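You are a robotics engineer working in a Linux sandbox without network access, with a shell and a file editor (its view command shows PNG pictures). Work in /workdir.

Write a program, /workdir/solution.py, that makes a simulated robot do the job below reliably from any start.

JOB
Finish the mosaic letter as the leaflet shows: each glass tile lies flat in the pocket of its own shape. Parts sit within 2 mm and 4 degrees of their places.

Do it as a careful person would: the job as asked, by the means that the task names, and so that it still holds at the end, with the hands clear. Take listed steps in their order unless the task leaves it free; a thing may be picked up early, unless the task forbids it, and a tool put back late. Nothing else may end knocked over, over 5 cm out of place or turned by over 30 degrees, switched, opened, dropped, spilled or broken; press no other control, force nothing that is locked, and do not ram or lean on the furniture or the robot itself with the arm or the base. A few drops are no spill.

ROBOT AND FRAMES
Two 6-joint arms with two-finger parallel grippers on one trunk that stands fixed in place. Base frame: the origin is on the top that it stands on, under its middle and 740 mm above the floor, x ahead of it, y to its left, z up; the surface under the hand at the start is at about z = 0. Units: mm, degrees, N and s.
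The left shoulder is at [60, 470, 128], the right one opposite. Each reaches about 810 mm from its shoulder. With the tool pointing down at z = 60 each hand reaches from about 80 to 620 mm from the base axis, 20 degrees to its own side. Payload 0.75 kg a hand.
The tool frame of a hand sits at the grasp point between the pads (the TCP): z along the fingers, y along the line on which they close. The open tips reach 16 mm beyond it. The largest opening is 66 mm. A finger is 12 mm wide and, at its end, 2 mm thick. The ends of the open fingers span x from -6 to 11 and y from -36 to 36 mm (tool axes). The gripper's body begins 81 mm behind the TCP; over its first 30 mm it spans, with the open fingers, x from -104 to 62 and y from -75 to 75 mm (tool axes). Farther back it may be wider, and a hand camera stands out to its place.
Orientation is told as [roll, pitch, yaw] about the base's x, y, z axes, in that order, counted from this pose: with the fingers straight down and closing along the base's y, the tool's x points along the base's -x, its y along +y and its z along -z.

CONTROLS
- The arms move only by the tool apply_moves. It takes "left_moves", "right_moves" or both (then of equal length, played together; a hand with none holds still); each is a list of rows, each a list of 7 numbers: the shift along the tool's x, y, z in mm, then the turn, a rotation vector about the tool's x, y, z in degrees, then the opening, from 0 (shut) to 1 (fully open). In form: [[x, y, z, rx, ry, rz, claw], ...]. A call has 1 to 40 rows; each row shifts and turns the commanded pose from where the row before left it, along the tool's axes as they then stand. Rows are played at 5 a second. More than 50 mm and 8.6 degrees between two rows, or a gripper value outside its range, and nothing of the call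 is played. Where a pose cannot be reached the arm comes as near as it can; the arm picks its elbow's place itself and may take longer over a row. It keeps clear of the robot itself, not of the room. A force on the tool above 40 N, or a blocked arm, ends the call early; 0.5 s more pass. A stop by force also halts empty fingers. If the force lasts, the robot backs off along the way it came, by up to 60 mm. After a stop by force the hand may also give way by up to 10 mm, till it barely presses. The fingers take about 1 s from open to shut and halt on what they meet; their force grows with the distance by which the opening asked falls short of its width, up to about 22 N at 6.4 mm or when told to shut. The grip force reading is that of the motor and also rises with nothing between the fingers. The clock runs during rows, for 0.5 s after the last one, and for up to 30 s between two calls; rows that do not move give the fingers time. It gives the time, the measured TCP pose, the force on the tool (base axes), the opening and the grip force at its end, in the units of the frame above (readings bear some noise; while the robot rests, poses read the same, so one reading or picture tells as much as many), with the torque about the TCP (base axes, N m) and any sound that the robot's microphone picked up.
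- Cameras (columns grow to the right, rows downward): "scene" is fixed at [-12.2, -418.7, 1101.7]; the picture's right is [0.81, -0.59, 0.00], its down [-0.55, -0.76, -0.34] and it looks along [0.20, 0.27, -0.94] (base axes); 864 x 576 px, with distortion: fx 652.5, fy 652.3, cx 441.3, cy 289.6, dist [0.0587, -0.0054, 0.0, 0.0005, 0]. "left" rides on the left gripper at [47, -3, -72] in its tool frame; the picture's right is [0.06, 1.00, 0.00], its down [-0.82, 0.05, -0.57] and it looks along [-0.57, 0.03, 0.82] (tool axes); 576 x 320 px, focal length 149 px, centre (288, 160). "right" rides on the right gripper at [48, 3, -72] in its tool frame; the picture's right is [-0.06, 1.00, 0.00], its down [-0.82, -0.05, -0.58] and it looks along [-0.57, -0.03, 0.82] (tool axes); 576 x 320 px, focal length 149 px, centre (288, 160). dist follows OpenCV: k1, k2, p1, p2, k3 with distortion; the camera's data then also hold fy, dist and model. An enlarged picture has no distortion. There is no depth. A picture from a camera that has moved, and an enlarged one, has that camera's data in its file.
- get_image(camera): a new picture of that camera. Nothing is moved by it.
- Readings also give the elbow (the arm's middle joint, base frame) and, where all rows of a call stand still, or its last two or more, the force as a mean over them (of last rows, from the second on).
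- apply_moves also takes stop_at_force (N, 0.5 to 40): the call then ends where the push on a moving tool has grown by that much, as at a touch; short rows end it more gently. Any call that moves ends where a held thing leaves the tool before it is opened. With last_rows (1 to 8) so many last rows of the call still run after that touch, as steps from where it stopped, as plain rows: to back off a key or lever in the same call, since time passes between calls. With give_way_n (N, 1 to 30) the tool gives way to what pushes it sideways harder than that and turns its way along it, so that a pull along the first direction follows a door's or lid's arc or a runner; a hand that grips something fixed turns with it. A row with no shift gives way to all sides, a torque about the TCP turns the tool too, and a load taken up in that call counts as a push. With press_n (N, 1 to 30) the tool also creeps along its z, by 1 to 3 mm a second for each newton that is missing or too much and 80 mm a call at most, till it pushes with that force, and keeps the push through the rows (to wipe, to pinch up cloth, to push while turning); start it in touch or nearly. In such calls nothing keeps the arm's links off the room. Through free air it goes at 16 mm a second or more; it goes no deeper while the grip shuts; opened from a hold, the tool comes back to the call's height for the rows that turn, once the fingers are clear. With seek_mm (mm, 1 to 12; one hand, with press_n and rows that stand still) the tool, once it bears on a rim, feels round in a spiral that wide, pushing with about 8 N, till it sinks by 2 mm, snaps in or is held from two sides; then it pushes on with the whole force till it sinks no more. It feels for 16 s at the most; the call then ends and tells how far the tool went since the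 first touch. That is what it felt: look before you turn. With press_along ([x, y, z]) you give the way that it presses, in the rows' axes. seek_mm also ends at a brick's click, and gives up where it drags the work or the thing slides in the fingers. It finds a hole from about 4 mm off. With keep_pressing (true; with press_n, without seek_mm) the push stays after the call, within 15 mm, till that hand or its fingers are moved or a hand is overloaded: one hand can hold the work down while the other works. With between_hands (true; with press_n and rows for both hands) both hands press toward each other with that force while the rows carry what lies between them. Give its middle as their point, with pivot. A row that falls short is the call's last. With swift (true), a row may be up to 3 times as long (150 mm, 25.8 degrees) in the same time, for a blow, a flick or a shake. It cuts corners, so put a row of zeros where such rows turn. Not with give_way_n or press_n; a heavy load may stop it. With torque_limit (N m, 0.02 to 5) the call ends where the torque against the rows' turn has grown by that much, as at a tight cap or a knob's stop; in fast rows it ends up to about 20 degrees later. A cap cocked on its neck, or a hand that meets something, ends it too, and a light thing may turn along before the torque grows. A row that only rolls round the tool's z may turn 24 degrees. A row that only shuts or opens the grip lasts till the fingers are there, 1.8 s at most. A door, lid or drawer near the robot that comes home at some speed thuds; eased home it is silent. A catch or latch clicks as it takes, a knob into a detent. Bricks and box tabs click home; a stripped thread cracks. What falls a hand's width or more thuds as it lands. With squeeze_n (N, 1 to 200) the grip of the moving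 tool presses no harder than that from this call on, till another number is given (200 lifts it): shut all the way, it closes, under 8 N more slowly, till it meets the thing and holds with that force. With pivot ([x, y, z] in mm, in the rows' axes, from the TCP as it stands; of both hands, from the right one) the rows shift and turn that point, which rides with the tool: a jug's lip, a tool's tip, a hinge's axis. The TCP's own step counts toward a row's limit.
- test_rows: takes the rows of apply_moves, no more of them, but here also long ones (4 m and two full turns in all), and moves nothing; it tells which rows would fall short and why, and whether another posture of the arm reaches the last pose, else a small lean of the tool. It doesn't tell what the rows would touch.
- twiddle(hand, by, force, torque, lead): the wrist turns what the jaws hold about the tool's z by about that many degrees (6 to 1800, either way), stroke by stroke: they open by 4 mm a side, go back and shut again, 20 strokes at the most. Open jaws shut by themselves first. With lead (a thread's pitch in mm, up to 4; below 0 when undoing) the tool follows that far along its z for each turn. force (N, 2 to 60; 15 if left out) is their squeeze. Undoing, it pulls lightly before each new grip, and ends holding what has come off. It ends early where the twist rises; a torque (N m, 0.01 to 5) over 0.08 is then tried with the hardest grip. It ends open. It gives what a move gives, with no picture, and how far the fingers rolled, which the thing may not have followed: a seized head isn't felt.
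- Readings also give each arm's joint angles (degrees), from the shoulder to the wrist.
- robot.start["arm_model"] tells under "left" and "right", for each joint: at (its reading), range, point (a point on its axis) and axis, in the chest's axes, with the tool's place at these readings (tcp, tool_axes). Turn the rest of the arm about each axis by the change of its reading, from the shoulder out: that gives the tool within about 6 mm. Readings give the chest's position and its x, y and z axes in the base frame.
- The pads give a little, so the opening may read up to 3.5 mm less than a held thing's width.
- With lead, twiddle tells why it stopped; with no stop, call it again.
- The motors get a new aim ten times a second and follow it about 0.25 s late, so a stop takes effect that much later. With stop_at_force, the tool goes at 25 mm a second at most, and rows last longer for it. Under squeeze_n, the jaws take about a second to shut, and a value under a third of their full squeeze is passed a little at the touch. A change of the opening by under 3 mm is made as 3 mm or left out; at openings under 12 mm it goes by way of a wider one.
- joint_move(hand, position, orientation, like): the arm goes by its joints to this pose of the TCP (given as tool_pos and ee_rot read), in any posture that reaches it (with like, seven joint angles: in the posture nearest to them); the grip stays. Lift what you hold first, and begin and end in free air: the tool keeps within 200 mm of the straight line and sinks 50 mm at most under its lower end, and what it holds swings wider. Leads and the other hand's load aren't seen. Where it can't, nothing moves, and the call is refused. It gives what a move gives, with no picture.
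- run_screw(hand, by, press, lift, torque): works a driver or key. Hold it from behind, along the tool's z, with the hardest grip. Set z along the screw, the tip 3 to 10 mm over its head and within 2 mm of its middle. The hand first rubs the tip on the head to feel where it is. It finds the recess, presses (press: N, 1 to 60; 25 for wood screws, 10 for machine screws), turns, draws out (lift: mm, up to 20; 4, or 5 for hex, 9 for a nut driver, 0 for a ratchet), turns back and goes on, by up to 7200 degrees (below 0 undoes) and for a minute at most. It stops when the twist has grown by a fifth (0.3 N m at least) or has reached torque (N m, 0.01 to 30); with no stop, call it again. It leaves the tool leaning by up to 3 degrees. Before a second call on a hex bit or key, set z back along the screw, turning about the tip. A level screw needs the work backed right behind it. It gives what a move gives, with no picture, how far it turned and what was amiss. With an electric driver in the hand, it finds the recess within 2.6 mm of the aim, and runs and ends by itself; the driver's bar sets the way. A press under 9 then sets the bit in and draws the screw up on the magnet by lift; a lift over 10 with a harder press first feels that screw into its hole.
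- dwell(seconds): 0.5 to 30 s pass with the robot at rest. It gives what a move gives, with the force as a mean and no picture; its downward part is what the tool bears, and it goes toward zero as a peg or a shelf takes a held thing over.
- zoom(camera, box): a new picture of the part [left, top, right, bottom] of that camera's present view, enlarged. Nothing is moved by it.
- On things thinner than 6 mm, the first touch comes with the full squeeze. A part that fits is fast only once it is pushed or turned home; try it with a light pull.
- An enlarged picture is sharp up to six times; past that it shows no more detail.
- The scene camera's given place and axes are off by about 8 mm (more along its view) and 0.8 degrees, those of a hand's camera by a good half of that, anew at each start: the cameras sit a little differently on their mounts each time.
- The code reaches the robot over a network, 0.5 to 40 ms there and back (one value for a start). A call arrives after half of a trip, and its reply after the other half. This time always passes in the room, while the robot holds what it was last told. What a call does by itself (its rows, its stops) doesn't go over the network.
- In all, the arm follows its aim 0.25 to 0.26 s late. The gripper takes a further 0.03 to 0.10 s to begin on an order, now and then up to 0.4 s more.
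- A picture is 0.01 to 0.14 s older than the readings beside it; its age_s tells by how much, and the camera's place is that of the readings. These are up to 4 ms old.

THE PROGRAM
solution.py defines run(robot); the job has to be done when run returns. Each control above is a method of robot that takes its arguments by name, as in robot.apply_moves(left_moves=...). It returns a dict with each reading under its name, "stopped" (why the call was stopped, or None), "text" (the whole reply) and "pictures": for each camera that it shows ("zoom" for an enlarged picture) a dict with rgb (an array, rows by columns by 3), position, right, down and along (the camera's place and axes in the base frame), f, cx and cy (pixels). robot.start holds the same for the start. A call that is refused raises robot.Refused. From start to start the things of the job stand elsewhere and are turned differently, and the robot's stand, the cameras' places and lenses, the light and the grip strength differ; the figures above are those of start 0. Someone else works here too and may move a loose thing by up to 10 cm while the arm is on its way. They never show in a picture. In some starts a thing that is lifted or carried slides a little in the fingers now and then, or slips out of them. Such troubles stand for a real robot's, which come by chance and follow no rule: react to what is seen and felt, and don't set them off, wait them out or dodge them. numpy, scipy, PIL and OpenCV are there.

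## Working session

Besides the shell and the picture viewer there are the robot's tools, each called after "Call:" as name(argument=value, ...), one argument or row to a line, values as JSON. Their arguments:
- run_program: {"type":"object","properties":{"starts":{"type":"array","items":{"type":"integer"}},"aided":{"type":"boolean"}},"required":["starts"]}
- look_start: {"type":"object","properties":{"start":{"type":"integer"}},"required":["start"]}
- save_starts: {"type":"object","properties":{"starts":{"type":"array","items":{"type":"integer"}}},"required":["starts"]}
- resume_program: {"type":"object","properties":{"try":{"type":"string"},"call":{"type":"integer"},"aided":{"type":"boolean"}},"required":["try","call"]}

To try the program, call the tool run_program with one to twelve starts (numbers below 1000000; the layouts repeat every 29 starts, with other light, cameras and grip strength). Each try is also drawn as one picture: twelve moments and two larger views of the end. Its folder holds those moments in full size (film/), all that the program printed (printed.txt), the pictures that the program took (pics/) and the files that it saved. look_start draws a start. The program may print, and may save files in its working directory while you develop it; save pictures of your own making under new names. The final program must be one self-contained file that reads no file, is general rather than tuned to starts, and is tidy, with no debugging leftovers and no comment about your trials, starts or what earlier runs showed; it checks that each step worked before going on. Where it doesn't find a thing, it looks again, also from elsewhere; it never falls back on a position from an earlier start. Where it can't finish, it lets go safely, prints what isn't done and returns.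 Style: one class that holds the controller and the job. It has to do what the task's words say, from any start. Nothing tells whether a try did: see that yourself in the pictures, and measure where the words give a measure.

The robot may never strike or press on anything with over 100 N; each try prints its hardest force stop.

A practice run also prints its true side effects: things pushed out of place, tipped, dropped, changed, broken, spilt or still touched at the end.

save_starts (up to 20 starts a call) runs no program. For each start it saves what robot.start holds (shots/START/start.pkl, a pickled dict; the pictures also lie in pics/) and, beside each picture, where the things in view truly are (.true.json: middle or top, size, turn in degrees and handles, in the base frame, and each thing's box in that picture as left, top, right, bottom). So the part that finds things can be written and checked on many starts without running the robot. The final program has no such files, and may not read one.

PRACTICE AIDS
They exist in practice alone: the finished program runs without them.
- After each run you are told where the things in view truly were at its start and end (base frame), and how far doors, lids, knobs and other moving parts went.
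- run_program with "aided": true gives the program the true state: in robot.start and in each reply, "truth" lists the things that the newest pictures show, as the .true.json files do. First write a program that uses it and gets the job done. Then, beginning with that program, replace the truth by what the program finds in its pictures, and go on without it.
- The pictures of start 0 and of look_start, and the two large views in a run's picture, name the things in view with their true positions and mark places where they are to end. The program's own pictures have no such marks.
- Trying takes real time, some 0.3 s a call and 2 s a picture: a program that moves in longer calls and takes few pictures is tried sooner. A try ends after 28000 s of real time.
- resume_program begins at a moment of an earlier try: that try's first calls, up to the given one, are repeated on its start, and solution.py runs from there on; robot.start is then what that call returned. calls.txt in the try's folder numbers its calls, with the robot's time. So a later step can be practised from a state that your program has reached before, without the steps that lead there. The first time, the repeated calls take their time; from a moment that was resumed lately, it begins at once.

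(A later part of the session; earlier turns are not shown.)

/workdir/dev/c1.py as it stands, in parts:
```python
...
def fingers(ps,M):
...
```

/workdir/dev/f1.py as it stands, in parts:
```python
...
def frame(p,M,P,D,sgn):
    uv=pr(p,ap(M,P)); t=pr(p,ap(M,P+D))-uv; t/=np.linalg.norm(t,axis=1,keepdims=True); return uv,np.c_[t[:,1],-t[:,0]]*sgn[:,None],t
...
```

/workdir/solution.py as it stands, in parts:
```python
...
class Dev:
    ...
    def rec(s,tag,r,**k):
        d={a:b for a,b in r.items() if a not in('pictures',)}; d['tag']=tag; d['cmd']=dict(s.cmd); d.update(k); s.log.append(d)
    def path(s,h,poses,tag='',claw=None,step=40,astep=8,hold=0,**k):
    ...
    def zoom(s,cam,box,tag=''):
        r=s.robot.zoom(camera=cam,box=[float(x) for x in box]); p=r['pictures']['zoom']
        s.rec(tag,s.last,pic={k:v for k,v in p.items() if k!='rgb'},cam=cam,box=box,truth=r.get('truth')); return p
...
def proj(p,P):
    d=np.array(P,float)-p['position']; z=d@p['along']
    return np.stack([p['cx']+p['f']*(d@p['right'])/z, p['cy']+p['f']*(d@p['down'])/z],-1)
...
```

View /workdir/dev/view/s.png

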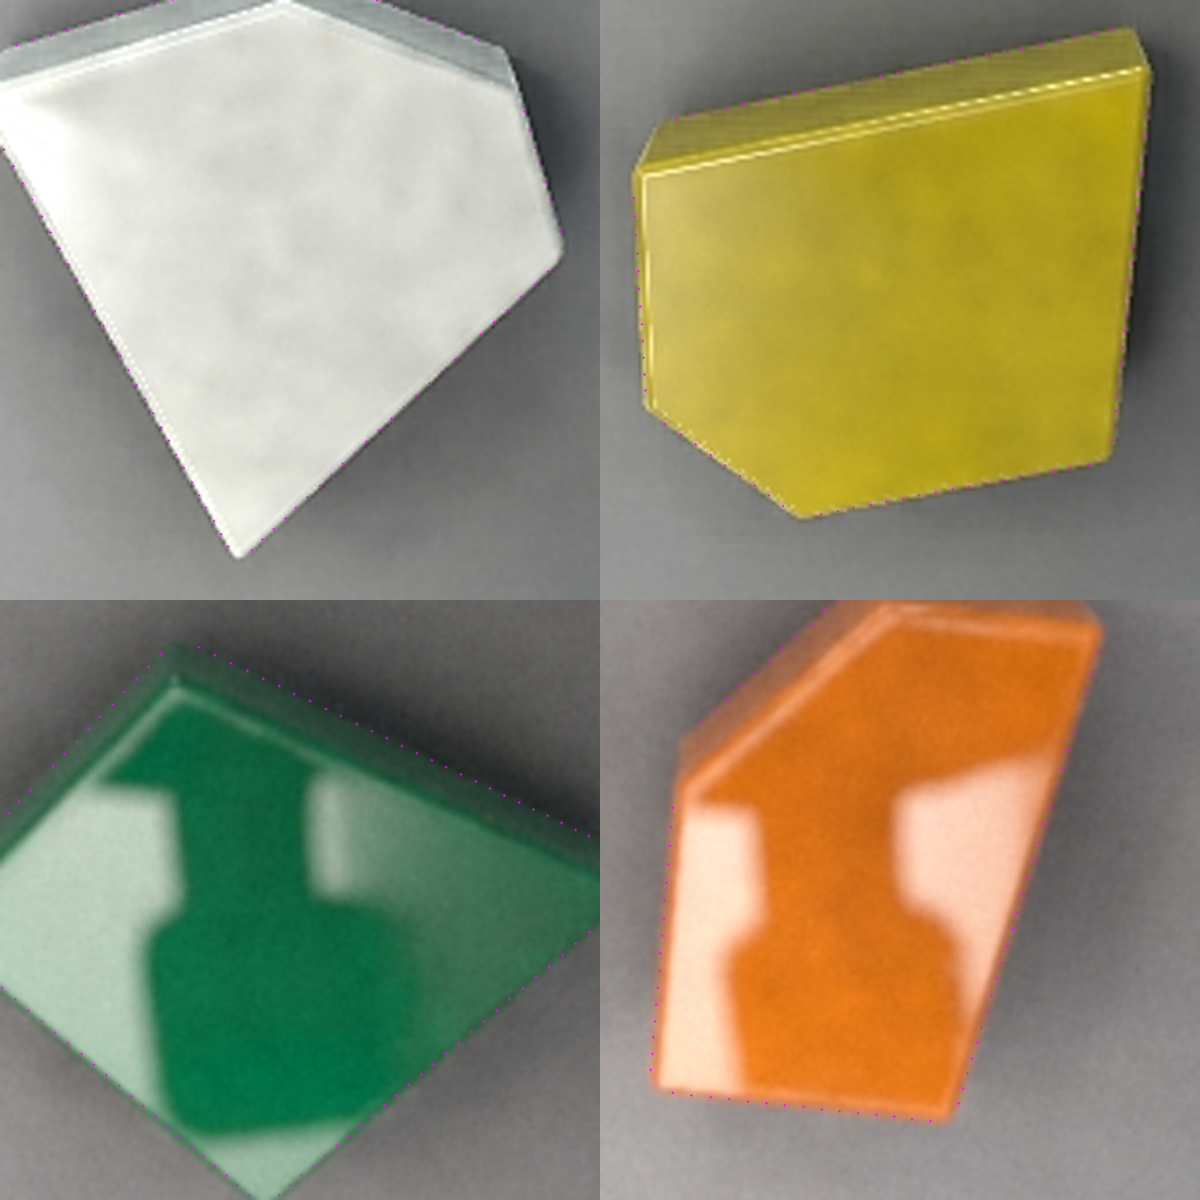

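```bash
mkdir -p /workdir/src; cd /workdir/src; cat > a_head.py <<'EOF'
"""Lay the twelve glass tiles of the mosaic letter U into their pockets.

The scene camera finds the blank, the leaflet and the tiles.  Each arm is then
calibrated with its hand camera, on its own fingertips and on the blank.  Tile
by tile, in the leaflet's order, a hand takes the tile by its inner and outer
edge, measures how it sits in the fingers and steers it into its pocket by
sight.  A tile that no arm can both reach and lay is first set down on a free
spot and taken anew.

Lengths are in mm, angles in radians unless named otherwise; poses are 4 x 4
matrices.  A hand's "grip" frame has the tool's axes and lies midway between
the ends of its fingers.
"""
import itertools
from types import SimpleNamespace

import cv2
import numpy as np
from scipy.optimize import least_squares
from scipy.spatial.transform import Rotation

DEG = np.pi / 180

# The kit.  The blank's frame lies on the table under its middle, with x toward
# the tips of the U.  The pockets are listed in the order of the leaflet's steps.
POCKETS = (
@POCKETS@
)
COLOURS = ("green", "yellow", "blue", "white", "orange", "green",
           "red", "white", "blue", "yellow", "red", "orange")
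HUES = {"red": (0.82, -0.41, -0.41), "orange": (0.72, -0.03, -0.69), "yellow": (0.49, 0.32, -0.81),
        "green": (-0.73, 0.68, 0.05), "blue": (-0.58, -0.21, 0.79)}
RIM_HEIGHT, POCKET_DEPTH, POCKET_PLAY = 31.0, 4.0, 0.7
TILE_HEIGHT, TILE_ROUNDING = 13.0, 1.0
BEND_X, BEND_INNER, BEND_OUTER, TIPS_X = 2.94, 54.92, 111.0, 108.06
JIG_BLOCKS = (((-113, 55), (-36, 122)), ((-113, -127), (-35, -60)), ((-55, -55), (29, 55)))
JIG_HEIGHT = 15.0
# The leaflet's frame lies on the middle of its front foot, with x to its back.
LEAFLET_WIDTH, LEAFLET_DEPTH, LEAFLET_TOP = 420.0, 193.0, (149.0, 265.0)

# The robot.
FINGERTIPS = (3.3, 0.0, 16.0)
FULL_OPENING = 66.0
TOOL_DOWN = np.diag([-1.0, 1.0, -1.0])
# Balls (x, y, z, radius) that cover the gripper's body, in the grip frame.
GRIPPER_BODY = np.array(
    [(-3, y, -112, 25) for y in (-54, -27, 0, 27, 54)]
    + [(-3, y, -85, 22) for y in (-42, 42)]
    + [(-45, 0, -135, 22), (-82, 0, -135, 29), (45, 0, -92, 16), (-3, 0, -160, 36), (-3, 0, -216, 40)], float)
# Balls that cover the camera mast, in the base frame.
MAST = np.array([(0, 0, z, 52) for z in (5, 30)] + [(0, 0, z, 44) for z in (55, 75)]
                + [(-0.27 * (z - 90), 0, z, 21) for z in range(100, 460, 15)], float)
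# How far a joint's aim must lead it before it moves, backward and forward.
FRICTION_LEAD = np.radians([[-0.12, -2.0, -0.9, -0.15, -0.1, -0.15], [0.12, 0.0, 0.0, 0.15, 0.3, 0.15]])
JOINT_SCATTER = np.radians([0.06, 0.06, 0.06, 0.1, 0.08, 0.08])

WORK_AREA = ((-110.0, -720.0), (690.0, 720.0))
GRIP_HEIGHT = 6.0
TRAVEL_HEIGHT = 80.0


class Trouble(Exception):
    """A step did not work out; the job goes on from a new look at things."""


def rigid(position=(0.0, 0.0, 0.0), rotvec=(0.0, 0.0, 0.0), axes=None):
    """The pose with this position, turned by a rotation vector or given by its axes."""
    pose = np.eye(4)
    pose[:3, 3] = position
    if axes is None:
        pose[:3, :3] = cv2.Rodrigues(np.array(rotvec, float))[0]
    else:
        u, _, v = np.linalg.svd(axes)
        pose[:3, :3] = u @ v
    return pose


def twist(six):
    return rigid(six[:3], six[3:6])


def untwist(pose):
    return np.r_[pose[:3, 3], Rotation.from_matrix(pose[:3, :3]).as_rotvec()]


def inverse(pose):
    return np.linalg.inv(pose)


def moved(pose, points):
    return np.asarray(points, float) @ pose[:3, :3].T + pose[:3, 3]


def raised(pose, height):
    return rigid((0, 0, height)) @ pose


def flat_pose(x, y, z, yaw):
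    return rigid((x, y, z), (0, 0, yaw))


def hand_pose(x, y, z, yaw):
    """Fingers straight down, the hand camera facing the way of yaw."""
    return flat_pose(x, y, z, yaw) @ rigid(axes=TOOL_DOWN)


def yaw_of(pose):
    return np.arctan2(pose[1, 0], pose[0, 0])


def tilt_of(pose):
    return np.arccos(min(1.0, abs(pose[2, 2])))


def offset(goal, pose):
    """Shift and turn that bring pose to goal, in the outer frame's axes."""
    return np.r_[goal[:3, 3] - pose[:3, 3], Rotation.from_matrix(goal[:3, :3] @ pose[:3, :3].T).as_rotvec()]


def wrapped(angle):
    return (angle + np.pi) % (2 * np.pi) - np.pi


def unit(vectors):
    return vectors / np.maximum(np.linalg.norm(vectors, axis=-1, keepdims=True), 1e-9)


def at_height(points, z):
    points = np.asarray(points, float)
    return np.concatenate([points, np.broadcast_to(z, points.shape[:-1])[..., None]], axis=-1)


def side_normals(polygon):
    along = unit(np.roll(polygon, -1, axis=0) - polygon)
    return np.c_[along[:, 1], -along[:, 0]]


def inset(polygon, by):
    normals = side_normals(polygon)
    reach = (normals * polygon).sum(axis=1) - by
    return np.array([np.linalg.solve(normals[[i - 1, i]], reach[[i - 1, i]]) for i in range(len(polygon))])


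def centroid(polygon):
    moments = cv2.moments(polygon.astype(np.float32))
    return np.array([moments["m10"], moments["m01"]]) / moments["m00"]


def outline(polygon, z, step=2.0, margin=1.5):
    """Samples along a counter-clockwise polygon: rows of point, tangent and outward direction."""
    rows = []
    for a, b, normal in zip(polygon, np.roll(polygon, -1, axis=0), side_normals(polygon)):
        length = np.linalg.norm(b - a)
        spots = np.linspace(margin, length - margin, max(2, int(length / step))) if length > 3 * margin \
            else [length / 2]
        rows += [[(*(a + (b - a) * s / length), z), (*((b - a) / length), 0), (*normal, 0)] for s in spots]
    return np.array(rows)


def prism(polygon, low, high):
    return np.vstack([at_height(polygon, low), at_height(polygon, high)])


def prism_distance(points, polygon, height):
    """About how far points lie outside a convex prism that stands on z = 0."""
    normals = side_normals(polygon)
    aside = (points[..., :2] @ normals.T - (normals * polygon).sum(axis=1)).max(axis=-1)
    return corner_distance(aside, points[..., 2] - height)


def corner_distance(a, b):
    return np.where((a > 0) & (b > 0), np.hypot(a, b), np.maximum(a, b))


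def rectangle(low, high):
    return np.array([low, (high[0], low[1]), high, (low[0], high[1])], float)


def letter_shape():
    """The outline of the U, counter-clockwise."""
    turn = np.linspace(90 * DEG, 270 * DEG, 46)
    arc = np.c_[np.cos(turn), np.sin(turn)]
    return np.vstack([[(TIPS_X, BEND_OUTER)], arc * BEND_OUTER + (BEND_X, 0),
                      [(TIPS_X, -BEND_OUTER), (TIPS_X, -BEND_INNER)],
                      arc[::-1] * BEND_INNER + (BEND_X, 0), [(TIPS_X, BEND_INNER)]])


def finger_corners(opening, side, depths):
    """Corners of a finger's cross sections at these distances from its end, in the grip frame."""
    return np.array([(x, side * (opening / 2 + y), -d) for d in depths
                     for x in (5.0 + 0.197 * d, -5.0 - 0.355 * d)
                     for y in (-0.09 + 0.1 * d, 1.59 + 0.454 * d)])


def project(view, points):
    """Pixel positions of points given in the camera's frame."""
    return points[..., :2] / np.maximum(points[..., 2:], 1e-3) * view.f + view.centre


def pixels(view, points):
    return project(view, moved(inverse(view.pose), points))


def sample(image, where):
    """The image at these pixel positions; NaN outside it."""
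    grid = np.clip(where - 0.5, -1e4, 1e4).reshape(where.shape[0], -1, 2).astype(np.float32)
    values = cv2.remap(image, grid, None, cv2.INTER_LINEAR, borderMode=cv2.BORDER_CONSTANT,
                       borderValue=(np.nan,) * 3)
    return values.reshape(where.shape[:-1] + image.shape[2:])


class Mosaic:
    """The controller and the job."""

    def __init__(self, robot):
        self.robot = robot
        self.reading = robot.start
        self.random = np.random.default_rng(0)
        self.arms = [self.make_arm(name) for name in ("left", "right")]
        self.scene = self.make_view(robot.start["pictures"]["scene"])
        self.pockets = [np.array(pocket, float) for pocket in POCKETS]
        self.shapes = [inset(pocket, POCKET_PLAY) - centroid(pocket) for pocket in self.pockets]
        self.seats = [rigid((*centroid(pocket), RIM_HEIGHT - POCKET_DEPTH)) for pocket in self.pockets]
        self.blank = None
        self.leaflet = None
        self.loose = {}
        self.laid = set()

EOF
cat > b_see.py <<'EOF'
    # ---------------------------------------------------------------- pictures

    @staticmethod
    def make_view(picture):
        axes = np.stack([picture[name] for name in ("right", "down", "along")], axis=1)
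        return SimpleNamespace(image=np.asarray(picture["rgb"], np.float32), f=picture["f"],
                               centre=np.array([picture["cx"], picture["cy"]]),
                               pose=rigid(picture["position"], axes=axes), covers=[])

    def look(self, arm, points=None):
        """A picture by an arm's camera, or by the scene camera, enlarged so as to frame these points."""
        lens = arm.lens if arm else self.scene
        if arm:
            lens.pose = self.grip_pose(arm) @ arm.mount
        size = np.array(lens.image.shape[1::-1], float)
        low, high = np.zeros(2), size
        if points is not None:
            where = np.clip(pixels(lens, points), 0, size)
            low, high = where.min(axis=0), where.max(axis=0)
        half = size / 2 * np.clip(((high - low) / size).max(), 1 / 6, 1)
        middle = np.clip((low + high) / 2, half, size - half)
        box = np.clip([middle - half, middle + half], 0, size).ravel()
        reply = self.robot.zoom(camera=arm.name if arm else "scene", box=box.tolist())
        view = self.make_view(reply["pictures"]["zoom"])
        view.pose = lens.pose
        if arm:
            view.covers = [moved(self.grip_pose(arm), finger_corners(self.opening(arm), side, (0, 55)))
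                           for side in (1, -1)]
        return view

    @staticmethod
    def hidden(view, covers, margin):
        """An image that is 1 where convex bodies, given by their corners, stand in the way."""
        mask = np.zeros(view.image.shape[:2], np.uint8)
        for corners in covers:
            seen = moved(inverse(view.pose), corners)
            if seen[:, 2].min() > 3:
                hull = cv2.convexHull(np.clip(project(view, seen), -1e4, 1e4).astype(np.int32))
                cv2.fillConvexPoly(mask, hull, 1)
                cv2.polylines(mask, [hull], True, 1, 1 + int(2 * margin * view.f / seen[:, 2].max()))
        return mask.astype(np.float32)

    @staticmethod
    def contrast(view, kind):
        """An image whose values fall as one leaves a thing of this kind across its outline."""
        if kind in HUES:
            return view.image @ np.float32(HUES[kind])
        weights = {"white": (0.1, 0.2, 0.7), "pocket": (0, -0.4, -0.6), "finger": (-0.33, -0.33, -0.33)}
        return view.image @ np.float32(weights[kind])

    # ------------------------------------------------------------ model fitting

    def scan(self, view, pose, edges, kind, spread, width, pivot=None):
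        """Search widely round pose, at random and ever more closely, for the best match of the edges."""
        pivot = pose if pivot is None else pivot
        edges = edges[::max(1, len(edges) // 250)]
        points = moved(inverse(pivot) @ pose, edges[:, 0])
        outward = edges[:, 2] @ (inverse(pivot) @ pose)[:3, :3].T
        to_camera = inverse(view.pose) @ pivot
        scale = view.f / np.linalg.norm(moved(to_camera, points.mean(axis=0)))
        image, spread = self.contrast(view, kind), np.array(spread, float)
        guesses = self.random.normal(size=(4000, 6)) * spread
        for coarse in (3.0, 2.0, 1.5, 1.0, 1.0, 0.7):
            blurred = cv2.GaussianBlur(image, (0, 0), max(0.6, 0.3 * coarse * width * scale))
            turns = Rotation.from_rotvec(guesses[:, 3:]).as_matrix().transpose(0, 2, 1)
            inner, outer = (sample(blurred, project(view, moved(to_camera, p @ turns + guesses[:, None, :3])))
                            for p in (points - coarse * width * outward, points + 0.6 * width * outward))
            fall = np.clip(np.nan_to_num(inner - outer), -35, 35)
            best = guesses[np.argsort(-(np.abs(fall) if kind == "white" else fall).mean(axis=1))[:30]]
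            scatter = 0.3 * np.cov(best.T) + np.diag(0.002 * spread ** 2)
            guesses = np.vstack([best, best[self.random.integers(30, size=1200)]
                                 + self.random.multivariate_normal(np.zeros(6), scatter, 1200)])
        return pivot @ twist(best[0]) @ inverse(pivot) @ pose

    def measure_edges(self, view, image, mask, pose, edges, reach, either_way):
        """Find each model edge across its direction.

        Returns, for the samples in view, the pixels that a small twist of the model moves them by,
        their distance from the edge found (NaN if there is none) and their pixels per mm.
        """
        to_camera = inverse(view.pose) @ pose
        seen = moved(to_camera, edges[:, 0])
        where = project(view, seen)
        along = unit(project(view, moved(to_camera, edges[:, 0] + edges[:, 1])) - where)
        across = np.c_[-along[:, 1], along[:, 0]]
        scale = ((project(view, moved(to_camera, edges[:, 0] + edges[:, 2])) - where) * across).sum(axis=1)
        across, scale = across * np.sign(scale)[:, None], np.abs(scale)
        keep = (seen[:, 2] > 20) & (scale > 0.3) & (sample(mask, where[:, None])[:, 0] == 0)
        if not keep.any():
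            return np.zeros((0, 6)), np.zeros(0), np.zeros(0)
        edges, seen, where, along, across, scale = (a[keep] for a in (edges, seen, where, along, across, scale))
        window = np.maximum(reach * scale, 1.5)[:, None]
        steps = np.arange(-np.ceil(window.max()) - 1.5, np.ceil(window.max()) + 1.6, 0.5)
        line = where[:, None] + steps[:, None] * across[:, None]
        profile = sum(sample(image, line + shift * along[:, None]) for shift in (-1.3, 0, 1.3)) / 3
        fall = np.nan_to_num(profile[:, :-3] - profile[:, 3:])
        steps = steps[:-3] + 0.75
        fall = np.abs(fall) if either_way else fall
        merit = np.where(np.abs(steps) <= window + 0.5, fall * np.exp(-0.5 * (steps / window) ** 2), -1)
        merit[:, 1:-1] *= (fall[:, 1:-1] >= fall[:, :-2]) & (fall[:, 1:-1] >= fall[:, 2:])
        peak = np.clip(merit.argmax(axis=1), 1, len(steps) - 2)
        before, top, after = (fall[np.arange(len(peak)), peak + i] for i in (-1, 0, 1))
        distance = steps[peak] + 0.25 * np.clip((after - before) / np.maximum(2 * top - before - after, 1e-6), -1, 1)
        distance[(top < 3.5) | (merit.max(axis=1) <= 0)] = np.nan
        pull = view.f / seen[:, 2:] * np.c_[across, -(across * seen[:, :2]).sum(axis=1) / seen[:, 2]]
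        pull = pull @ to_camera[:3, :3]
        return np.c_[pull, np.cross(edges[:, 0], pull)], distance, scale

    def fit(self, sights, pose, kind, spread, reaches, expected=None):
        """Refine a pose on the edges in several pictures.

        sights lists (view, mask, function from pose to edges).  spread is how far the pose may stray
        from the expected one, in its own axes.  support is the share of the edges in view that match.
        """
        expected = pose if expected is None else expected
        images = [self.contrast(view, kind) for view, _, _ in sights]
        stiffness = np.diag(1 / np.square(spread))
        for reach in reaches:
            parts = [self.measure_edges(view, image, mask, pose, edges(pose), reach, kind == "white")
                     for (view, mask, edges), image in zip(sights, images)]
            slopes, distance, scale = (np.concatenate(part) for part in zip(*parts))
            in_view, found = len(distance), np.isfinite(distance)
            slopes, distance, scale = slopes[found], distance[found], scale[found]
            strayed, change = untwist(inverse(expected) @ pose), np.zeros(6)
            for narrowing in (1.5, 2, 3, 4, 6, 8):
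                miss = (distance - slopes @ change) / np.maximum(reach * scale / narrowing, 0.45)
                weight = 1 / (1 + miss ** 2) ** 2
                certainty = slopes.T @ (slopes * weight[:, None])
                change = np.linalg.solve(certainty + stiffness, slopes.T @ (weight * distance) - stiffness @ strayed)
            pose = pose @ twist(change)
        matches = int((np.abs(distance - slopes @ change) < np.maximum(0.3 * scale, 0.7)).sum())
        return SimpleNamespace(pose=pose, matches=matches, in_view=in_view, support=matches / max(in_view, 1),
                               certainty=certainty)

    def match_outlines(self, view, area, shapes, low, high, count):
        """Slide and turn flat shapes over an area; yields (shape's index, x, y, yaw, share that matches).

        Sides that face the camera are looked for at the height low, the others at the height high.
        """
        cell, ways = 2.0, 16
        fine = np.stack(np.meshgrid(*(np.arange(a, b, cell / 2) for a, b in zip(*area))), axis=-1)
        ground = fine[::2, ::2]
        tensors = []
        for z in (low, high):
            flat = cv2.GaussianBlur(sample(view.image, pixels(view, at_height(fine, z))), (0, 0), 0.8)
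            dy, dx = (np.nan_to_num(d) for d in np.gradient(flat, axis=(0, 1)))
            tensors.append([cv2.blur((a * b).sum(axis=2), (2, 2))[::2, ::2] for a, b in ((dx, dx), (dx, dy), (dy, dy))])
        border = int(max(np.abs(edges[:, 0, :2]).max() for edges in shapes) * 1.5 / cell) + 2
        maps = []
        for angle in np.arange(ways) * 2 * np.pi / ways:
            c, s = np.cos(angle), np.sin(angle)
            xx, xy, yy = np.where((view.pose[:2, 3] - ground) @ (c, s) > 0, *tensors)
            power = np.maximum(c * c * xx + 2 * c * s * xy + s * s * yy, 0)
            strength = np.clip(np.sqrt(power) / 8 - 0.2, 0, 1) * (power / (xx + yy + 1e-6)) ** 3
            strength = 0.5 * strength + 0.5 * cv2.dilate(strength, np.ones((3, 3)))
            maps.append(np.pad((100 * strength).astype(np.uint16), border))
        rows, columns = ground.shape[:2]
        for index, edges in enumerate(shapes):
            best, best_yaw = np.zeros((rows, columns), np.uint16), np.zeros((rows, columns))
            turns = int(np.linalg.norm(edges[:, 0, :2], axis=1).max() * 2)
            for yaw in np.arange(turns) * 2 * np.pi / turns:
                shifts = np.rint(moved(flat_pose(0, 0, 0, yaw), edges[:, 0])[:, :2] / cell).astype(int) + border
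                facing = np.rint((np.arctan2(edges[:, 2, 1], edges[:, 2, 0]) + yaw) * ways / (2 * np.pi)).astype(int)
                total = np.zeros_like(best)
                for (i, j), way in zip(shifts, facing % ways):
                    total += maps[way][j:j + rows, i:i + columns]
                best_yaw[total > best] = yaw
                best = np.maximum(best, total)
            for _ in range(count):
                j, i = np.unravel_index(best.argmax(), best.shape)
                yield index, *ground[j, i], best_yaw[j, i], best[j, i] / (100 * len(edges))
                best[max(j - 6, 0):j + 7, max(i - 6, 0):i + 7] = 0

    # -------------------------------------------------------------- the blank

    def rim_edges(self, step=2.0):
        """The edges of the blank's pale top, with 'outward' pointing onto it."""
        border = outline(letter_shape(), RIM_HEIGHT, step, 3.0) * np.array([1, 1, -1])[:, None]
        return np.vstack([border] + [outline(pocket, RIM_HEIGHT, step)
                                     for k, pocket in enumerate(self.pockets) if k not in self.laid])

    def fit_blank(self, views, pose, spread, reaches, covers=(), about=(0.0, 0.0)):
        """Fit the blank; spread holds for the point of its top that is given by about."""
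        middle = rigid((*about, RIM_HEIGHT))
        edges = self.rim_edges()
        edges[:, 0] -= middle[:3, 3]
        covers = list(covers) + [moved(pose @ self.seats[k], prism(self.shapes[k], POCKET_DEPTH, TILE_HEIGHT))
                                 for k in self.laid]
        sights = [(view, self.hidden(view, view.covers + covers, 1.5), lambda _: edges) for view in views]
        found = self.fit(sights, pose @ middle, "pocket", spread, reaches)
        found.pose = found.pose @ inverse(middle)
        return found

    def blank_corners(self, margin):
        reach = BEND_OUTER + margin
        return moved(self.blank, at_height(rectangle((-reach, -reach), (reach, reach)), RIM_HEIGHT))

    def find_blank(self):
        """Find the blank with the scene camera, and correct that camera's pose by it."""
        view = self.look(None)
        rough = np.vstack([outline(inset(pocket, 0.5), RIM_HEIGHT, 14.0, 5.0) for pocket in self.pockets])
        guesses = list(self.match_outlines(view, WORK_AREA, [rough], RIM_HEIGHT, RIM_HEIGHT, 4))
        for _, x, y, yaw, _ in guesses:
            self.blank = flat_pose(x, y, 0, yaw)
            view = self.look(None, self.blank_corners(15))
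            pose = self.scan(view, self.blank, self.rim_edges(), "pocket", (4, 4, 6, 0.01, 0.01, 0.03), 1.8)
            found = self.fit_blank([view], pose, (15, 15, 15, 0.02, 0.02, 0.05), (1.5, 1.0, 0.7, 0.5))
            if found.support > 0.55:
                self.blank = flat_pose(*found.pose[:2, 3], 0, yaw_of(found.pose))
                self.scene.pose = self.blank @ inverse(found.pose) @ self.scene.pose
                return True
        self.blank = None
        return False

    # ------------------------------------------------------------- the leaflet

    def find_leaflet(self):
        """Find the leaflet as a bright leaning rectangle that faces the robot."""
        view = self.look(None)
        slope = np.hypot(*LEAFLET_TOP)
        face = np.array([(0, 1, 0), (LEAFLET_TOP[0] / slope, 0, LEAFLET_TOP[1] / slope)])
        edges = outline(rectangle((-LEAFLET_WIDTH / 2, 0), (LEAFLET_WIDTH / 2, slope)), 0, 20.0, 10.0)[..., :2] @ face
        paper = np.log(view.image.min(axis=2) + 20)
        guesses = np.array(list(itertools.product(np.arange(250, 700, 7.0), np.arange(-420, 421, 7.0),
                                                  np.arange(-30, 31, 2.5) * DEG)))
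        for width in (7.0, 5.0, 3.0, 2.5):
            blurred = cv2.GaussianBlur(paper, (0, 0), 0.15 * width)
            scores = []
            for part in np.array_split(guesses, 1 + len(guesses) // 5000):
                turns = Rotation.from_rotvec(np.outer(part[:, 2], (0, 0, 1))).as_matrix().transpose(0, 2, 1)
                inner, outer = (sample(blurred, pixels(view, (edges[:, 0] + by * edges[:, 2]) @ turns
                                                       + at_height(part[:, None, :2], 0)))
                                for by in (-width, width))
                bright = np.nan_to_num(np.clip(inner - np.percentile(paper[::8, ::8], 97), -0.6, -0.2) + 0.4)
                scores.append((np.clip(np.nan_to_num(inner - outer), -0.1, 0.3) + 0.5 * bright).mean(axis=1))
            scores = np.concatenate(scores)
            best = guesses[np.argsort(-scores)[:40]]
            guesses = np.vstack([best, np.repeat(best, 60, axis=0)
                                 + self.random.normal(size=(2400, 3)) * (0.6, 0.6, 0.003) * width])
        self.leaflet = flat_pose(best[0, 0], best[0, 1], 0, best[0, 2])
        return scores.max()

    # --------------------------------------------------------------- the tiles

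    def tile_edges(self, k, view, pose, far_only=False):
        """A tile's silhouette: the foot of the sides that face the camera, the top of the others."""
        edges = outline(self.shapes[k], 0.0, 1.5, 2.0)
        sight = unit(moved(inverse(pose), view.pose[:3, 3]) - edges[:, 0])
        lean = (sight * edges[:, 2]).sum(axis=1)
        grazing = np.tan(0.5 * np.arctan2(np.abs(lean), sight[:, 2]))
        edges[:, 0, 2] = np.where(lean > 0, 0.0, TILE_HEIGHT - TILE_ROUNDING * (1 - grazing))
        return edges[lean <= 0] if far_only else edges

    def tile_corners(self, k, pose, margin=0.0):
        shape = self.shapes[k] + margin * unit(self.shapes[k])
        return moved(pose, prism(shape, 0, TILE_HEIGHT))

    def fit_tile(self, view, k, pose, spread, reaches, expected=None):
        """Fit a tile's silhouette; here support is the share of all of it, seen or not, that matches."""
        sight = (view, self.hidden(view, view.covers, 1.0), lambda at: self.tile_edges(k, view, at))
        found = self.fit([sight], pose, COLOURS[k], spread, reaches, expected)
        found.seen = found.in_view / len(self.tile_edges(k, view, pose))
        return found

    def colour_match(self, view, k, pose):
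        """From 0 to 1, how well the colours within a tile's silhouette suit that tile."""
        edge = self.tile_edges(k, view, pose)
        inner = np.vstack([edge[:, 0] - by * edge[:, 2] for by in (1.5, 4, 8)])
        inside, table = (sample(view.image, pixels(view, moved(pose, points))[:, None])[:, 0]
                         for points in (inner, edge[:, 0] + 12 * edge[:, 2]))
        inside, table = (colours[np.isfinite(colours[:, 0])] for colours in (inside, table))
        if min(len(inside), len(table)) < 10:
            return 0.0
        table = table[np.argsort(np.ptp(table, axis=1) / (table.sum(axis=1) + 1))[:len(table) // 2]].mean(axis=0)
        colour = inside.mean(axis=0) * table.mean() / (table + 1)
        chroma = colour - colour.mean()
        vivid = np.linalg.norm(chroma)
        if COLOURS[k] == "white":
            return float(np.clip((32 - vivid) / 14, 0, 1) * np.clip((colour.mean() / table.mean() - 0.85) / 0.15, 0, 1))
        hue_error = np.arccos(np.clip(chroma @ unit(np.array(HUES[COLOURS[k]])) / max(vivid, 1e-6), -1, 1))
        return float(np.clip((32 * DEG - hue_error) / (14 * DEG), 0, 1) * np.clip((vivid - 4) / 12, 0, 1))

    def spot_tiles(self, view, area, wanted, floor=0.0):
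        """The wanted tiles that seem to lie flat at the height floor in an area, as (score, tile, pose)."""
        wanted, spotted = list(wanted), []
        shapes = [outline(self.shapes[k], 0, 6.0, 3.0) for k in wanted]
        for index, x, y, yaw, share in self.match_outlines(view, area, shapes, floor, floor + TILE_HEIGHT - 1, 5):
            k, pose = wanted[index], flat_pose(x, y, floor, yaw)
            if share < 0.4 or self.colour_match(view, k, pose) == 0:
                continue
            found = self.fit_tile(view, k, pose, (5, 5, 1, 0.003, 0.003, 0.2), (3.0, 2.0, 1.2, 0.8))
            score = found.support * min(1.0, found.seen + 0.15) * (0.6 + 0.4 * self.colour_match(view, k, found.pose))
            spotted.append((score, k, flat_pose(*found.pose[:2, 3], floor, yaw_of(found.pose))))
        return spotted

    def note_tiles(self, spotted):
        """Enter the best of these sightings in the map, one for each tile and for each place."""
        noted = {}
        for score, k, pose in sorted(spotted, key=lambda sighting: -sighting[0]):
            taken = any(np.linalg.norm(pose[:3, 3] - other[:3, 3]) < 22 for other in noted.values())
            if score > 0.62 and k not in noted and not taken:
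                noted[k] = pose
        self.loose = {k: pose for k, pose in self.loose.items()
                      if all(np.linalg.norm(pose[:3, 3] - other[:3, 3]) >= 22 for other in noted.values())}
        self.loose.update(noted)
        return noted

    def unlaid(self):
        return [k for k in range(len(POCKETS)) if k not in self.laid]

    def survey(self):
        """Look for all loose tiles with the scene camera, part by part of the table."""
        (x0, y0), (x1, y1) = WORK_AREA
        spotted = []
        for xs, ys in itertools.product(itertools.pairwise(np.linspace(x0, x1, 3)),
                                        itertools.pairwise(np.linspace(y0, y1, 4))):
            area = ((xs[0] - 35, ys[0] - 35), (xs[1] + 35, ys[1] + 35))
            spotted += self.spot_tiles(self.look(None, at_height(rectangle(*area), 0)), area, self.unlaid())
        return self.note_tiles([s for s in spotted if self.on_open_table(s[2])])

    def on_open_table(self, pose):
        return self.low_distance(pose[None, :3, 3] + (0, 0, 2), tiles=False)[0] > 8 \
            and self.leaflet_distance(pose[None, :3, 3])[0] > 8

EOF
python3 - <<'EOF'
import pickle
polys,ol=pickle.load(open('/workdir/dev/blank1.pkl','rb'))
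t='\n'.join('    ('+', '.join('(%.2f, %.2f)'%tuple(v) for v in q)+'),' for q in polys)
s=open('a_head.py').read().replace('@POCKETS@',t); open('a_head.py','w').write(s)
EOF
cat > c_move.py <<'EOF'
    # -------------------------------------------------------------- kinematics

    def make_arm(self, name):
        start = self.robot.start
        model = start["arm_model"][name]
        chest = rigid(start["chest position"], axes=np.array(start["chest axes"]).T)
        used = [i for i, axis in enumerate(model["axis"]) if any(axis)]
        lens = self.make_view(start["pictures"][name])
        arm = SimpleNamespace(
            name=name, used=used, zero=np.radians(model["at"])[used], limits=np.radians(model["range"])[used],
            points=moved(chest, np.array(model["point"])[used]),
            axes=unit(np.array(model["axis"])[used] @ chest[:3, :3].T),
            tool=chest @ rigid(model["tcp"], axes=np.array(model["tool_axes"]).T),
            lens=lens, base=np.eye(4), errors=np.zeros(6), tip=rigid(FINGERTIPS),
            lead=FRICTION_LEAD.copy(), claw=1.0, holding=None)
        arm.command = self.read_tool(arm)
        arm.mount = inverse(arm.command @ arm.tip) @ lens.pose
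        return arm

    def read_tool(self, arm):
        turn = Rotation.from_euler("xyz", self.reading[arm.name + "_ee_rot"], degrees=True).as_matrix()
        return rigid(self.reading[arm.name + "_tool_pos"], axes=turn @ TOOL_DOWN)

    def opening(self, arm):
        return self.reading[arm.name + "_opening"]

    @staticmethod
    def chain(arm, joints, base=None, tip=None):
        """The pose of the arm's end at these joint angles, and its Jacobian."""
        pose, axes, points = np.eye(4) if base is None else base, [], []
        for axis, point, angle in zip(arm.axes, arm.points, joints - arm.zero):
            axes.append(pose[:3, :3] @ axis)
            points.append(moved(pose, point))
            link = rigid(rotvec=axis * angle)
            link[:3, 3] = point - link[:3, :3] @ point
            pose = pose @ link
        pose = pose @ arm.tool if tip is None else pose @ arm.tool @ tip
        return pose, np.vstack([np.cross(axes, pose[:3, 3] - points).T, np.transpose(axes)])

    def forward(self, arm, joints):
        """The calibrated grip pose at these joint readings, and its Jacobian."""
        return self.chain(arm, joints + arm.errors, arm.base, arm.tip)

    def joints(self, arm):
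        """The joint readings, made finer by the reading of the tool's pose."""
        joints = np.radians(self.reading[arm.name + "_joint angles"])[arm.used]
        pose, jacobian = self.chain(arm, joints)
        weights = np.r_[[10.0] * 3, [10 / DEG] * 3]
        system = np.vstack([jacobian * weights[:, None], np.eye(6) * 10 / DEG])
        misses = np.r_[offset(self.read_tool(arm), pose) * weights, np.zeros(6)]
        return joints + np.linalg.lstsq(system, misses, rcond=None)[0]

    def grip_pose(self, arm):
        return self.forward(arm, self.joints(arm))[0]

    def shoulder(self, arm):
        return moved(arm.base, arm.points[1])

    def solve(self, arm, goal, near=None):
        """Joint readings that put the grip at goal, elbow up and short of every limit; else None."""
        if near is None:
            wrist = moved(goal @ inverse(arm.tip) @ inverse(arm.tool), arm.points[4]) - self.shoulder(arm)
            links = np.linalg.norm(np.diff(arm.points[[1, 2, 4]], axis=0), axis=1)
            if not 0.3 < np.linalg.norm(wrist) / links.sum() < 0.985:
                return None
            bearing = np.arctan2(wrist[1], wrist[0])
            roll = wrapped(yaw_of(goal) + np.pi - bearing)
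            near = np.array([bearing * arm.axes[0, 2], 0.2, 1.5, 0.0, 1.4, roll * -arm.axes[0, 2]])
        joints = near.copy()
        for _ in range(25):
            pose, jacobian = self.forward(arm, joints)
            step = np.linalg.lstsq(jacobian, offset(goal, pose), rcond=None)[0]
            joints += step * min(1.0, 0.4 / max(np.abs(step).max(), 1e-9))
            if np.abs(step).max() < 1e-4:
                free = (joints > arm.limits[:, 0] + 3 * DEG) & (joints < arm.limits[:, 1] - 3 * DEG)
                return joints if free.all() and joints[2] > 24 * DEG else None
        return None

    # --------------------------------------------------------------- obstacles

    def low_distance(self, points, tiles=True, without=None):
        """How far points lie from the blank, its jig and the tiles."""
        local = moved(inverse(self.blank), points)
        radius = np.hypot(np.minimum(local[..., 0] - BEND_X, 0), local[..., 1])
        aside = np.maximum(np.maximum(BEND_INNER - radius, radius - BEND_OUTER), local[..., 0] - TIPS_X)
        gaps = [corner_distance(aside, local[..., 2] - RIM_HEIGHT)]
        gaps += [prism_distance(local, rectangle(*block), JIG_HEIGHT) for block in JIG_BLOCKS]
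        if tiles:
            poses = {**self.loose, **{k: self.blank @ self.seats[k] for k in self.laid}}
            gaps += [prism_distance(moved(inverse(pose), points), self.shapes[k], TILE_HEIGHT)
                     for k, pose in poses.items() if k != without]
        return np.min(gaps, axis=0)

    def leaflet_distance(self, points):
        local = moved(inverse(self.leaflet), points)
        section = np.array([(0, 0), (LEAFLET_DEPTH, 0), (LEAFLET_DEPTH, LEAFLET_TOP[1]), LEAFLET_TOP], float)
        return prism_distance(np.stack([local[..., 0], local[..., 2], np.abs(local[..., 1])], axis=-1),
                              section, LEAFLET_WIDTH / 2)

    def mast_distance(self, arm, points):
        balls = moved(arm.base, MAST[:, :3])
        return (np.linalg.norm(points[..., None, :] - balls, axis=-1) - MAST[:, 3]).min(axis=-1)

EOF
cat > ../dev/build.sh <<'EOF'
#!/bin/bash
# usage: build.sh [dev script]
cd /workdir; cat src/[a-z]_*.py > dev/core.py; cat dev/core.py $1 > solution.py; python3 -m py_compile solution.py; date
EOF
chmod +x ../dev/build.sh
cat > ../dev/s1.py <<'EOF'


import pickle, time
def run(robot):
    truth=robot.start['truth']
    m=Mosaic(robot)
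    for arm in m.arms:
        sg=1 if arm.name=='left' else -1
        robot.joint_move(hand=arm.name,position=[270,sg*490,260],orientation=[0,0,0])
    t0=time.time(); ok=m.find_blank(); t1=time.time()
    B=[t for t in truth if t['name'].startswith('mosaic')][0]; L=[t for t in truth if t['name']=='leaflet'][0]
    W=flat_pose(*B['centre'][:2],0,(B['yaw']+90)*DEG)@inverse(m.blank)
    sc=m.find_leaflet(); t2=time.time()
    e=untwist(inverse(flat_pose(*L['centre'][:2],0,(L['yaw']+90)*DEG)@rigid((-96.5,0,0)))@W@m.leaflet)
    m.survey(); t3=time.time()
    print('blank',ok,untwist(W)[[0,1]].round(0),'leaflet %.2f'%sc,e[:2].round(0),round(e[5]/DEG,1),'missing',set(range(12))-set(m.loose),'t %.0f %.0f %.0f'%(t1-t0,t2-t1,t3-t2))
EOF
../dev/build.sh dev/s1.py
```

```text
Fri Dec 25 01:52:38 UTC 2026
```

Call:
run_program(
  starts=[1,3,10,12],
  aided=true,
)

```text
start 1: the program ran to its end; ended at 10 s after 11 calls; force stops 0; side effects: none; picture: runs/011_start1/film.png
truly, at the start (base frame, mm): glass tile middle [90.0, 119.0, 7.0], turned -152.0 degrees; glass tile middle [354.0, 352.0, 7.0], turned 55.0 degrees; glass tile middle [118.0, -300.0, 7.0], turned -93.0 degrees; glass tile middle [432.0, 430.0, 7.0], turned 102.0 degrees; glass tile middle [316.0, -268.0, 7.0], turned -134.0 degrees; glass tile middle [225.0, 217.0, 7.0], turned -159.0 degrees; glass tile middle [315.0, -426.0, 7.0], turned -15.0 degrees; glass tile middle [-2.0, -103.0, 7.0], turned -4.0 degrees; glass tile middle [313.0, 180.0, 7.0], turned -176.0 degrees; glass tile middle [323.0, 278.0, 7.0], turned -130.0 degrees; glass tile middle [153.0, 353.0, 7.0], turned 40.0 degrees; leaflet middle [499.0, 2.0, 133.0], turned -97.0 degrees; mosaic letter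 blank middle [252.0, -10.0, 16.0], turned -90.0 degrees
truly, at the end (base frame, mm): glass tile middle [90.0, 119.0, 7.0], turned -152.0 degrees; glass tile middle [354.0, 352.0, 7.0], turned 55.0 degrees; glass tile middle [118.0, -300.0, 7.0], turned -93.0 degrees; glass tile middle [432.0, 430.0, 7.0], turned 102.0 degrees; glass tile middle [316.0, -268.0, 7.0], turned -134.0 degrees; glass tile middle [225.0, 217.0, 7.0], turned -159.0 degrees; glass tile middle [315.0, -426.0, 7.0], turned -15.0 degrees; glass tile middle [-2.0, -103.0, 7.0], turned -4.0 degrees; glass tile middle [313.0, 180.0, 7.0], turned -176.0 degrees; glass tile middle [323.0, 278.0, 7.0], turned -130.0 degrees; glass tile middle [153.0, 353.0, 7.0], turned 40.0 degrees; glass tile middle [181.0, -382.0, 7.0], turned 55.0 degrees; glue bottle middle [550.0, 560.0, 88.0], turned -80.0 degrees; masking tape middle [550.0, -580.0, 13.0], turned -40.0 degrees
blank True [2. 6.] leaflet 0.20 [4. 2.] 1.4 missing {0, 10, 11} t 9 4 13

start 3: the program ran to its end; ended at 10 s after 11 calls; force stops 0; side effects: none; picture: runs/011_start3/film.png
truly, at the start (base frame, mm): glass tile middle [197.0, -273.0, 7.0], turned 74.0 degrees; glass tile middle [484.0, 455.0, 7.0], turned -141.0 degrees; glass tile middle [212.0, -67.0, 7.0], turned -36.0 degrees; glass tile middle [240.0, 307.0, 7.0], turned -162.0 degrees; glass tile middle [314.0, -214.0, 7.0], turned -155.0 degrees; glass tile middle [361.0, 393.0, 7.0], turned -141.0 degrees; glass tile middle [357.0, -68.0, 7.0], turned -79.0 degrees; glass tile middle [370.0, -321.0, 7.0], turned 91.0 degrees; glass tile middle [316.0, 487.0, 7.0], turned 96.0 degrees; glass tile middle [121.0, 152.0, 7.0], turned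 -5.0 degrees; glass tile middle [218.0, 435.0, 7.0], turned -84.0 degrees; glass tile middle [129.0, 20.0, 7.0], turned 86.0 degrees; mosaic letter blank middle [302.0, 90.0, 16.0], turned -90.0 degrees; leaflet middle [562.0, 156.0, 133.0], turned -93.0 degrees
truly, at the end (base frame, mm): glass tile middle [197.0, -273.0, 7.0], turned 74.0 degrees; glass tile middle [484.0, 455.0, 7.0], turned -141.0 degrees; glass tile middle [212.0, -67.0, 7.0], turned -36.0 degrees; glass tile middle [240.0, 307.0, 7.0], turned -162.0 degrees; glass tile middle [314.0, -214.0, 7.0], turned -155.0 degrees; glass tile middle [361.0, 393.0, 7.0], turned -141.0 degrees; glass tile middle [357.0, -68.0, 7.0], turned -79.0 degrees; glass tile middle [370.0, -321.0, 7.0], turned 91.0 degrees; glass tile middle [316.0, 487.0, 7.0], turned 96.0 degrees; glass tile middle [121.0, 152.0, 7.0], turned -5.0 degrees; glass tile middle [218.0, 435.0, 7.0], turned -84.0 degrees; glass tile middle [129.0, 20.0, 7.0], turned 86.0 degrees; masking tape middle [600.0, -480.0, 13.0], turned -40.0 degrees; glue bottle middle [600.0, 660.0, 88.0], turned -80.0 degrees
blank True [-14.   6.] leaflet 0.38 [2. 1.] -0.2 missing {8, 1, 5} t 8 3 13

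start 10: the program ran to its end; ended at 10 s after 11 calls; force stops 0; side effects: none; picture: runs/011_start10/film.png
truly, at the start (base frame, mm): glass tile middle [158.0, -175.0, 7.0], turned 67.0 degrees; glass tile middle [287.0, 351.0, 7.0], turned 133.0 degrees; glass tile middle [396.0, -117.0, 7.0], turned -22.0 degrees; glass tile middle [389.0, 523.0, 7.0], turned -128.0 degrees; glass tile middle [362.0, -256.0, 7.0], turned 162.0 degrees; glass tile middle [136.0, 90.0, 7.0], turned -48.0 degrees; glass tile middle [155.0, -317.0, 7.0], turned 57.0 degrees; glass tile middle [466.0, -218.0, 7.0], turned -14.0 degrees; glass tile middle [61.0, 305.0, 7.0], turned 22.0 degrees; glass tile middle [202.0, 278.0, 7.0], turned -16.0 degrees; glass tile middle [517.0, 432.0, 7.0], turned 97.0 degrees; glass tile middle [276.0, -184.0, 7.0], turned 104.0 degrees; mosaic letter blank middle [302.0, 90.0, 16.0], turned -90.0 degrees; leaflet middle [577.0, 80.0, 133.0], turned -88.0 degrees
truly, at the end (base frame, mm): glass tile middle [158.0, -175.0, 7.0], turned 67.0 degrees; glass tile middle [287.0, 351.0, 7.0], turned 133.0 degrees; glass tile middle [396.0, -117.0, 7.0], turned -22.0 degrees; glass tile middle [389.0, 523.0, 7.0], turned -128.0 degrees; glass tile middle [362.0, -256.0, 7.0], turned 162.0 degrees; glass tile middle [136.0, 90.0, 7.0], turned -48.0 degrees; glass tile middle [155.0, -317.0, 7.0], turned 57.0 degrees; glass tile middle [466.0, -218.0, 7.0], turned -14.0 degrees; glass tile middle [61.0, 305.0, 7.0], turned 22.0 degrees; glass tile middle [202.0, 278.0, 7.0], turned -16.0 degrees; glass tile middle [517.0, 432.0, 7.0], turned 97.0 degrees; glass tile middle [276.0, -184.0, 7.0], turned 104.0 degrees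; masking tape middle [600.0, -480.0, 13.0], turned -40.0 degrees; glue bottle middle [600.0, 660.0, 88.0], turned -80.0 degrees
blank True [-41.  42.] leaflet 0.35 [5. 4.] -0.3 missing {1, 2, 5, 8, 9, 10} t 8 4 13

start 12: the program ran to its end; ended at 10 s after 11 calls; force stops 0; side effects: none; picture: runs/011_start12/film.png
truly, at the start (base frame, mm): glass tile middle [249.0, -183.0, 7.0], turned -145.0 degrees; glass tile middle [160.0, 359.0, 7.0], turned -65.0 degrees; glass tile middle [99.0, -198.0, 7.0], turned -6.0 degrees; glass tile middle [291.0, 208.0, 7.0], turned 101.0 degrees; glass tile middle [300.0, -336.0, 7.0], turned 116.0 degrees; glass tile middle [130.0, 84.0, 7.0], turned 147.0 degrees; glass tile middle [186.0, -272.0, 7.0], turned -82.0 degrees; glass tile middle [459.0, -341.0, 7.0], turned -168.0 degrees; glass tile middle [371.0, 381.0, 7.0], turned 90.0 degrees; glass tile middle [288.0, 288.0, 7.0], turned 98.0 degrees; glass tile middle [151.0, 183.0, 7.0], turned -167.0 degrees; glass tile middle [130.0, -84.0, 7.0], turned -37.0 degrees; mosaic letter blank middle [302.0, -10.0, 16.0], turned -90.0 degrees; leaflet middle [567.0, 29.0, 133.0], turned -90.0 degrees
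truly, at the end (base frame, mm): glass tile middle [249.0, -183.0, 7.0], turned -145.0 degrees; glass tile middle [160.0, 359.0, 7.0], turned -65.0 degrees; glass tile middle [99.0, -198.0, 7.0], turned -6.0 degrees; glass tile middle [291.0, 208.0, 7.0], turned 101.0 degrees; glass tile middle [300.0, -336.0, 7.0], turned 116.0 degrees; glass tile middle [130.0, 84.0, 7.0], turned 147.0 degrees; glass tile middle [186.0, -272.0, 7.0], turned -82.0 degrees; glass tile middle [459.0, -341.0, 7.0], turned -168.0 degrees; glass tile middle [371.0, 381.0, 7.0], turned 90.0 degrees; glass tile middle [288.0, 288.0, 7.0], turned 98.0 degrees; glass tile middle [151.0, 183.0, 7.0], turned -167.0 degrees; glass tile middle [130.0, -84.0, 7.0], turned -37.0 degrees; glue bottle middle [600.0, 560.0, 88.0], turned -80.0 degrees; masking tape middle [600.0, -580.0, 13.0], turned -40.0 degrees
blank True [-3. 10.] leaflet 0.34 [2. 1.] -0.6 missing set() t 8 3 13
```

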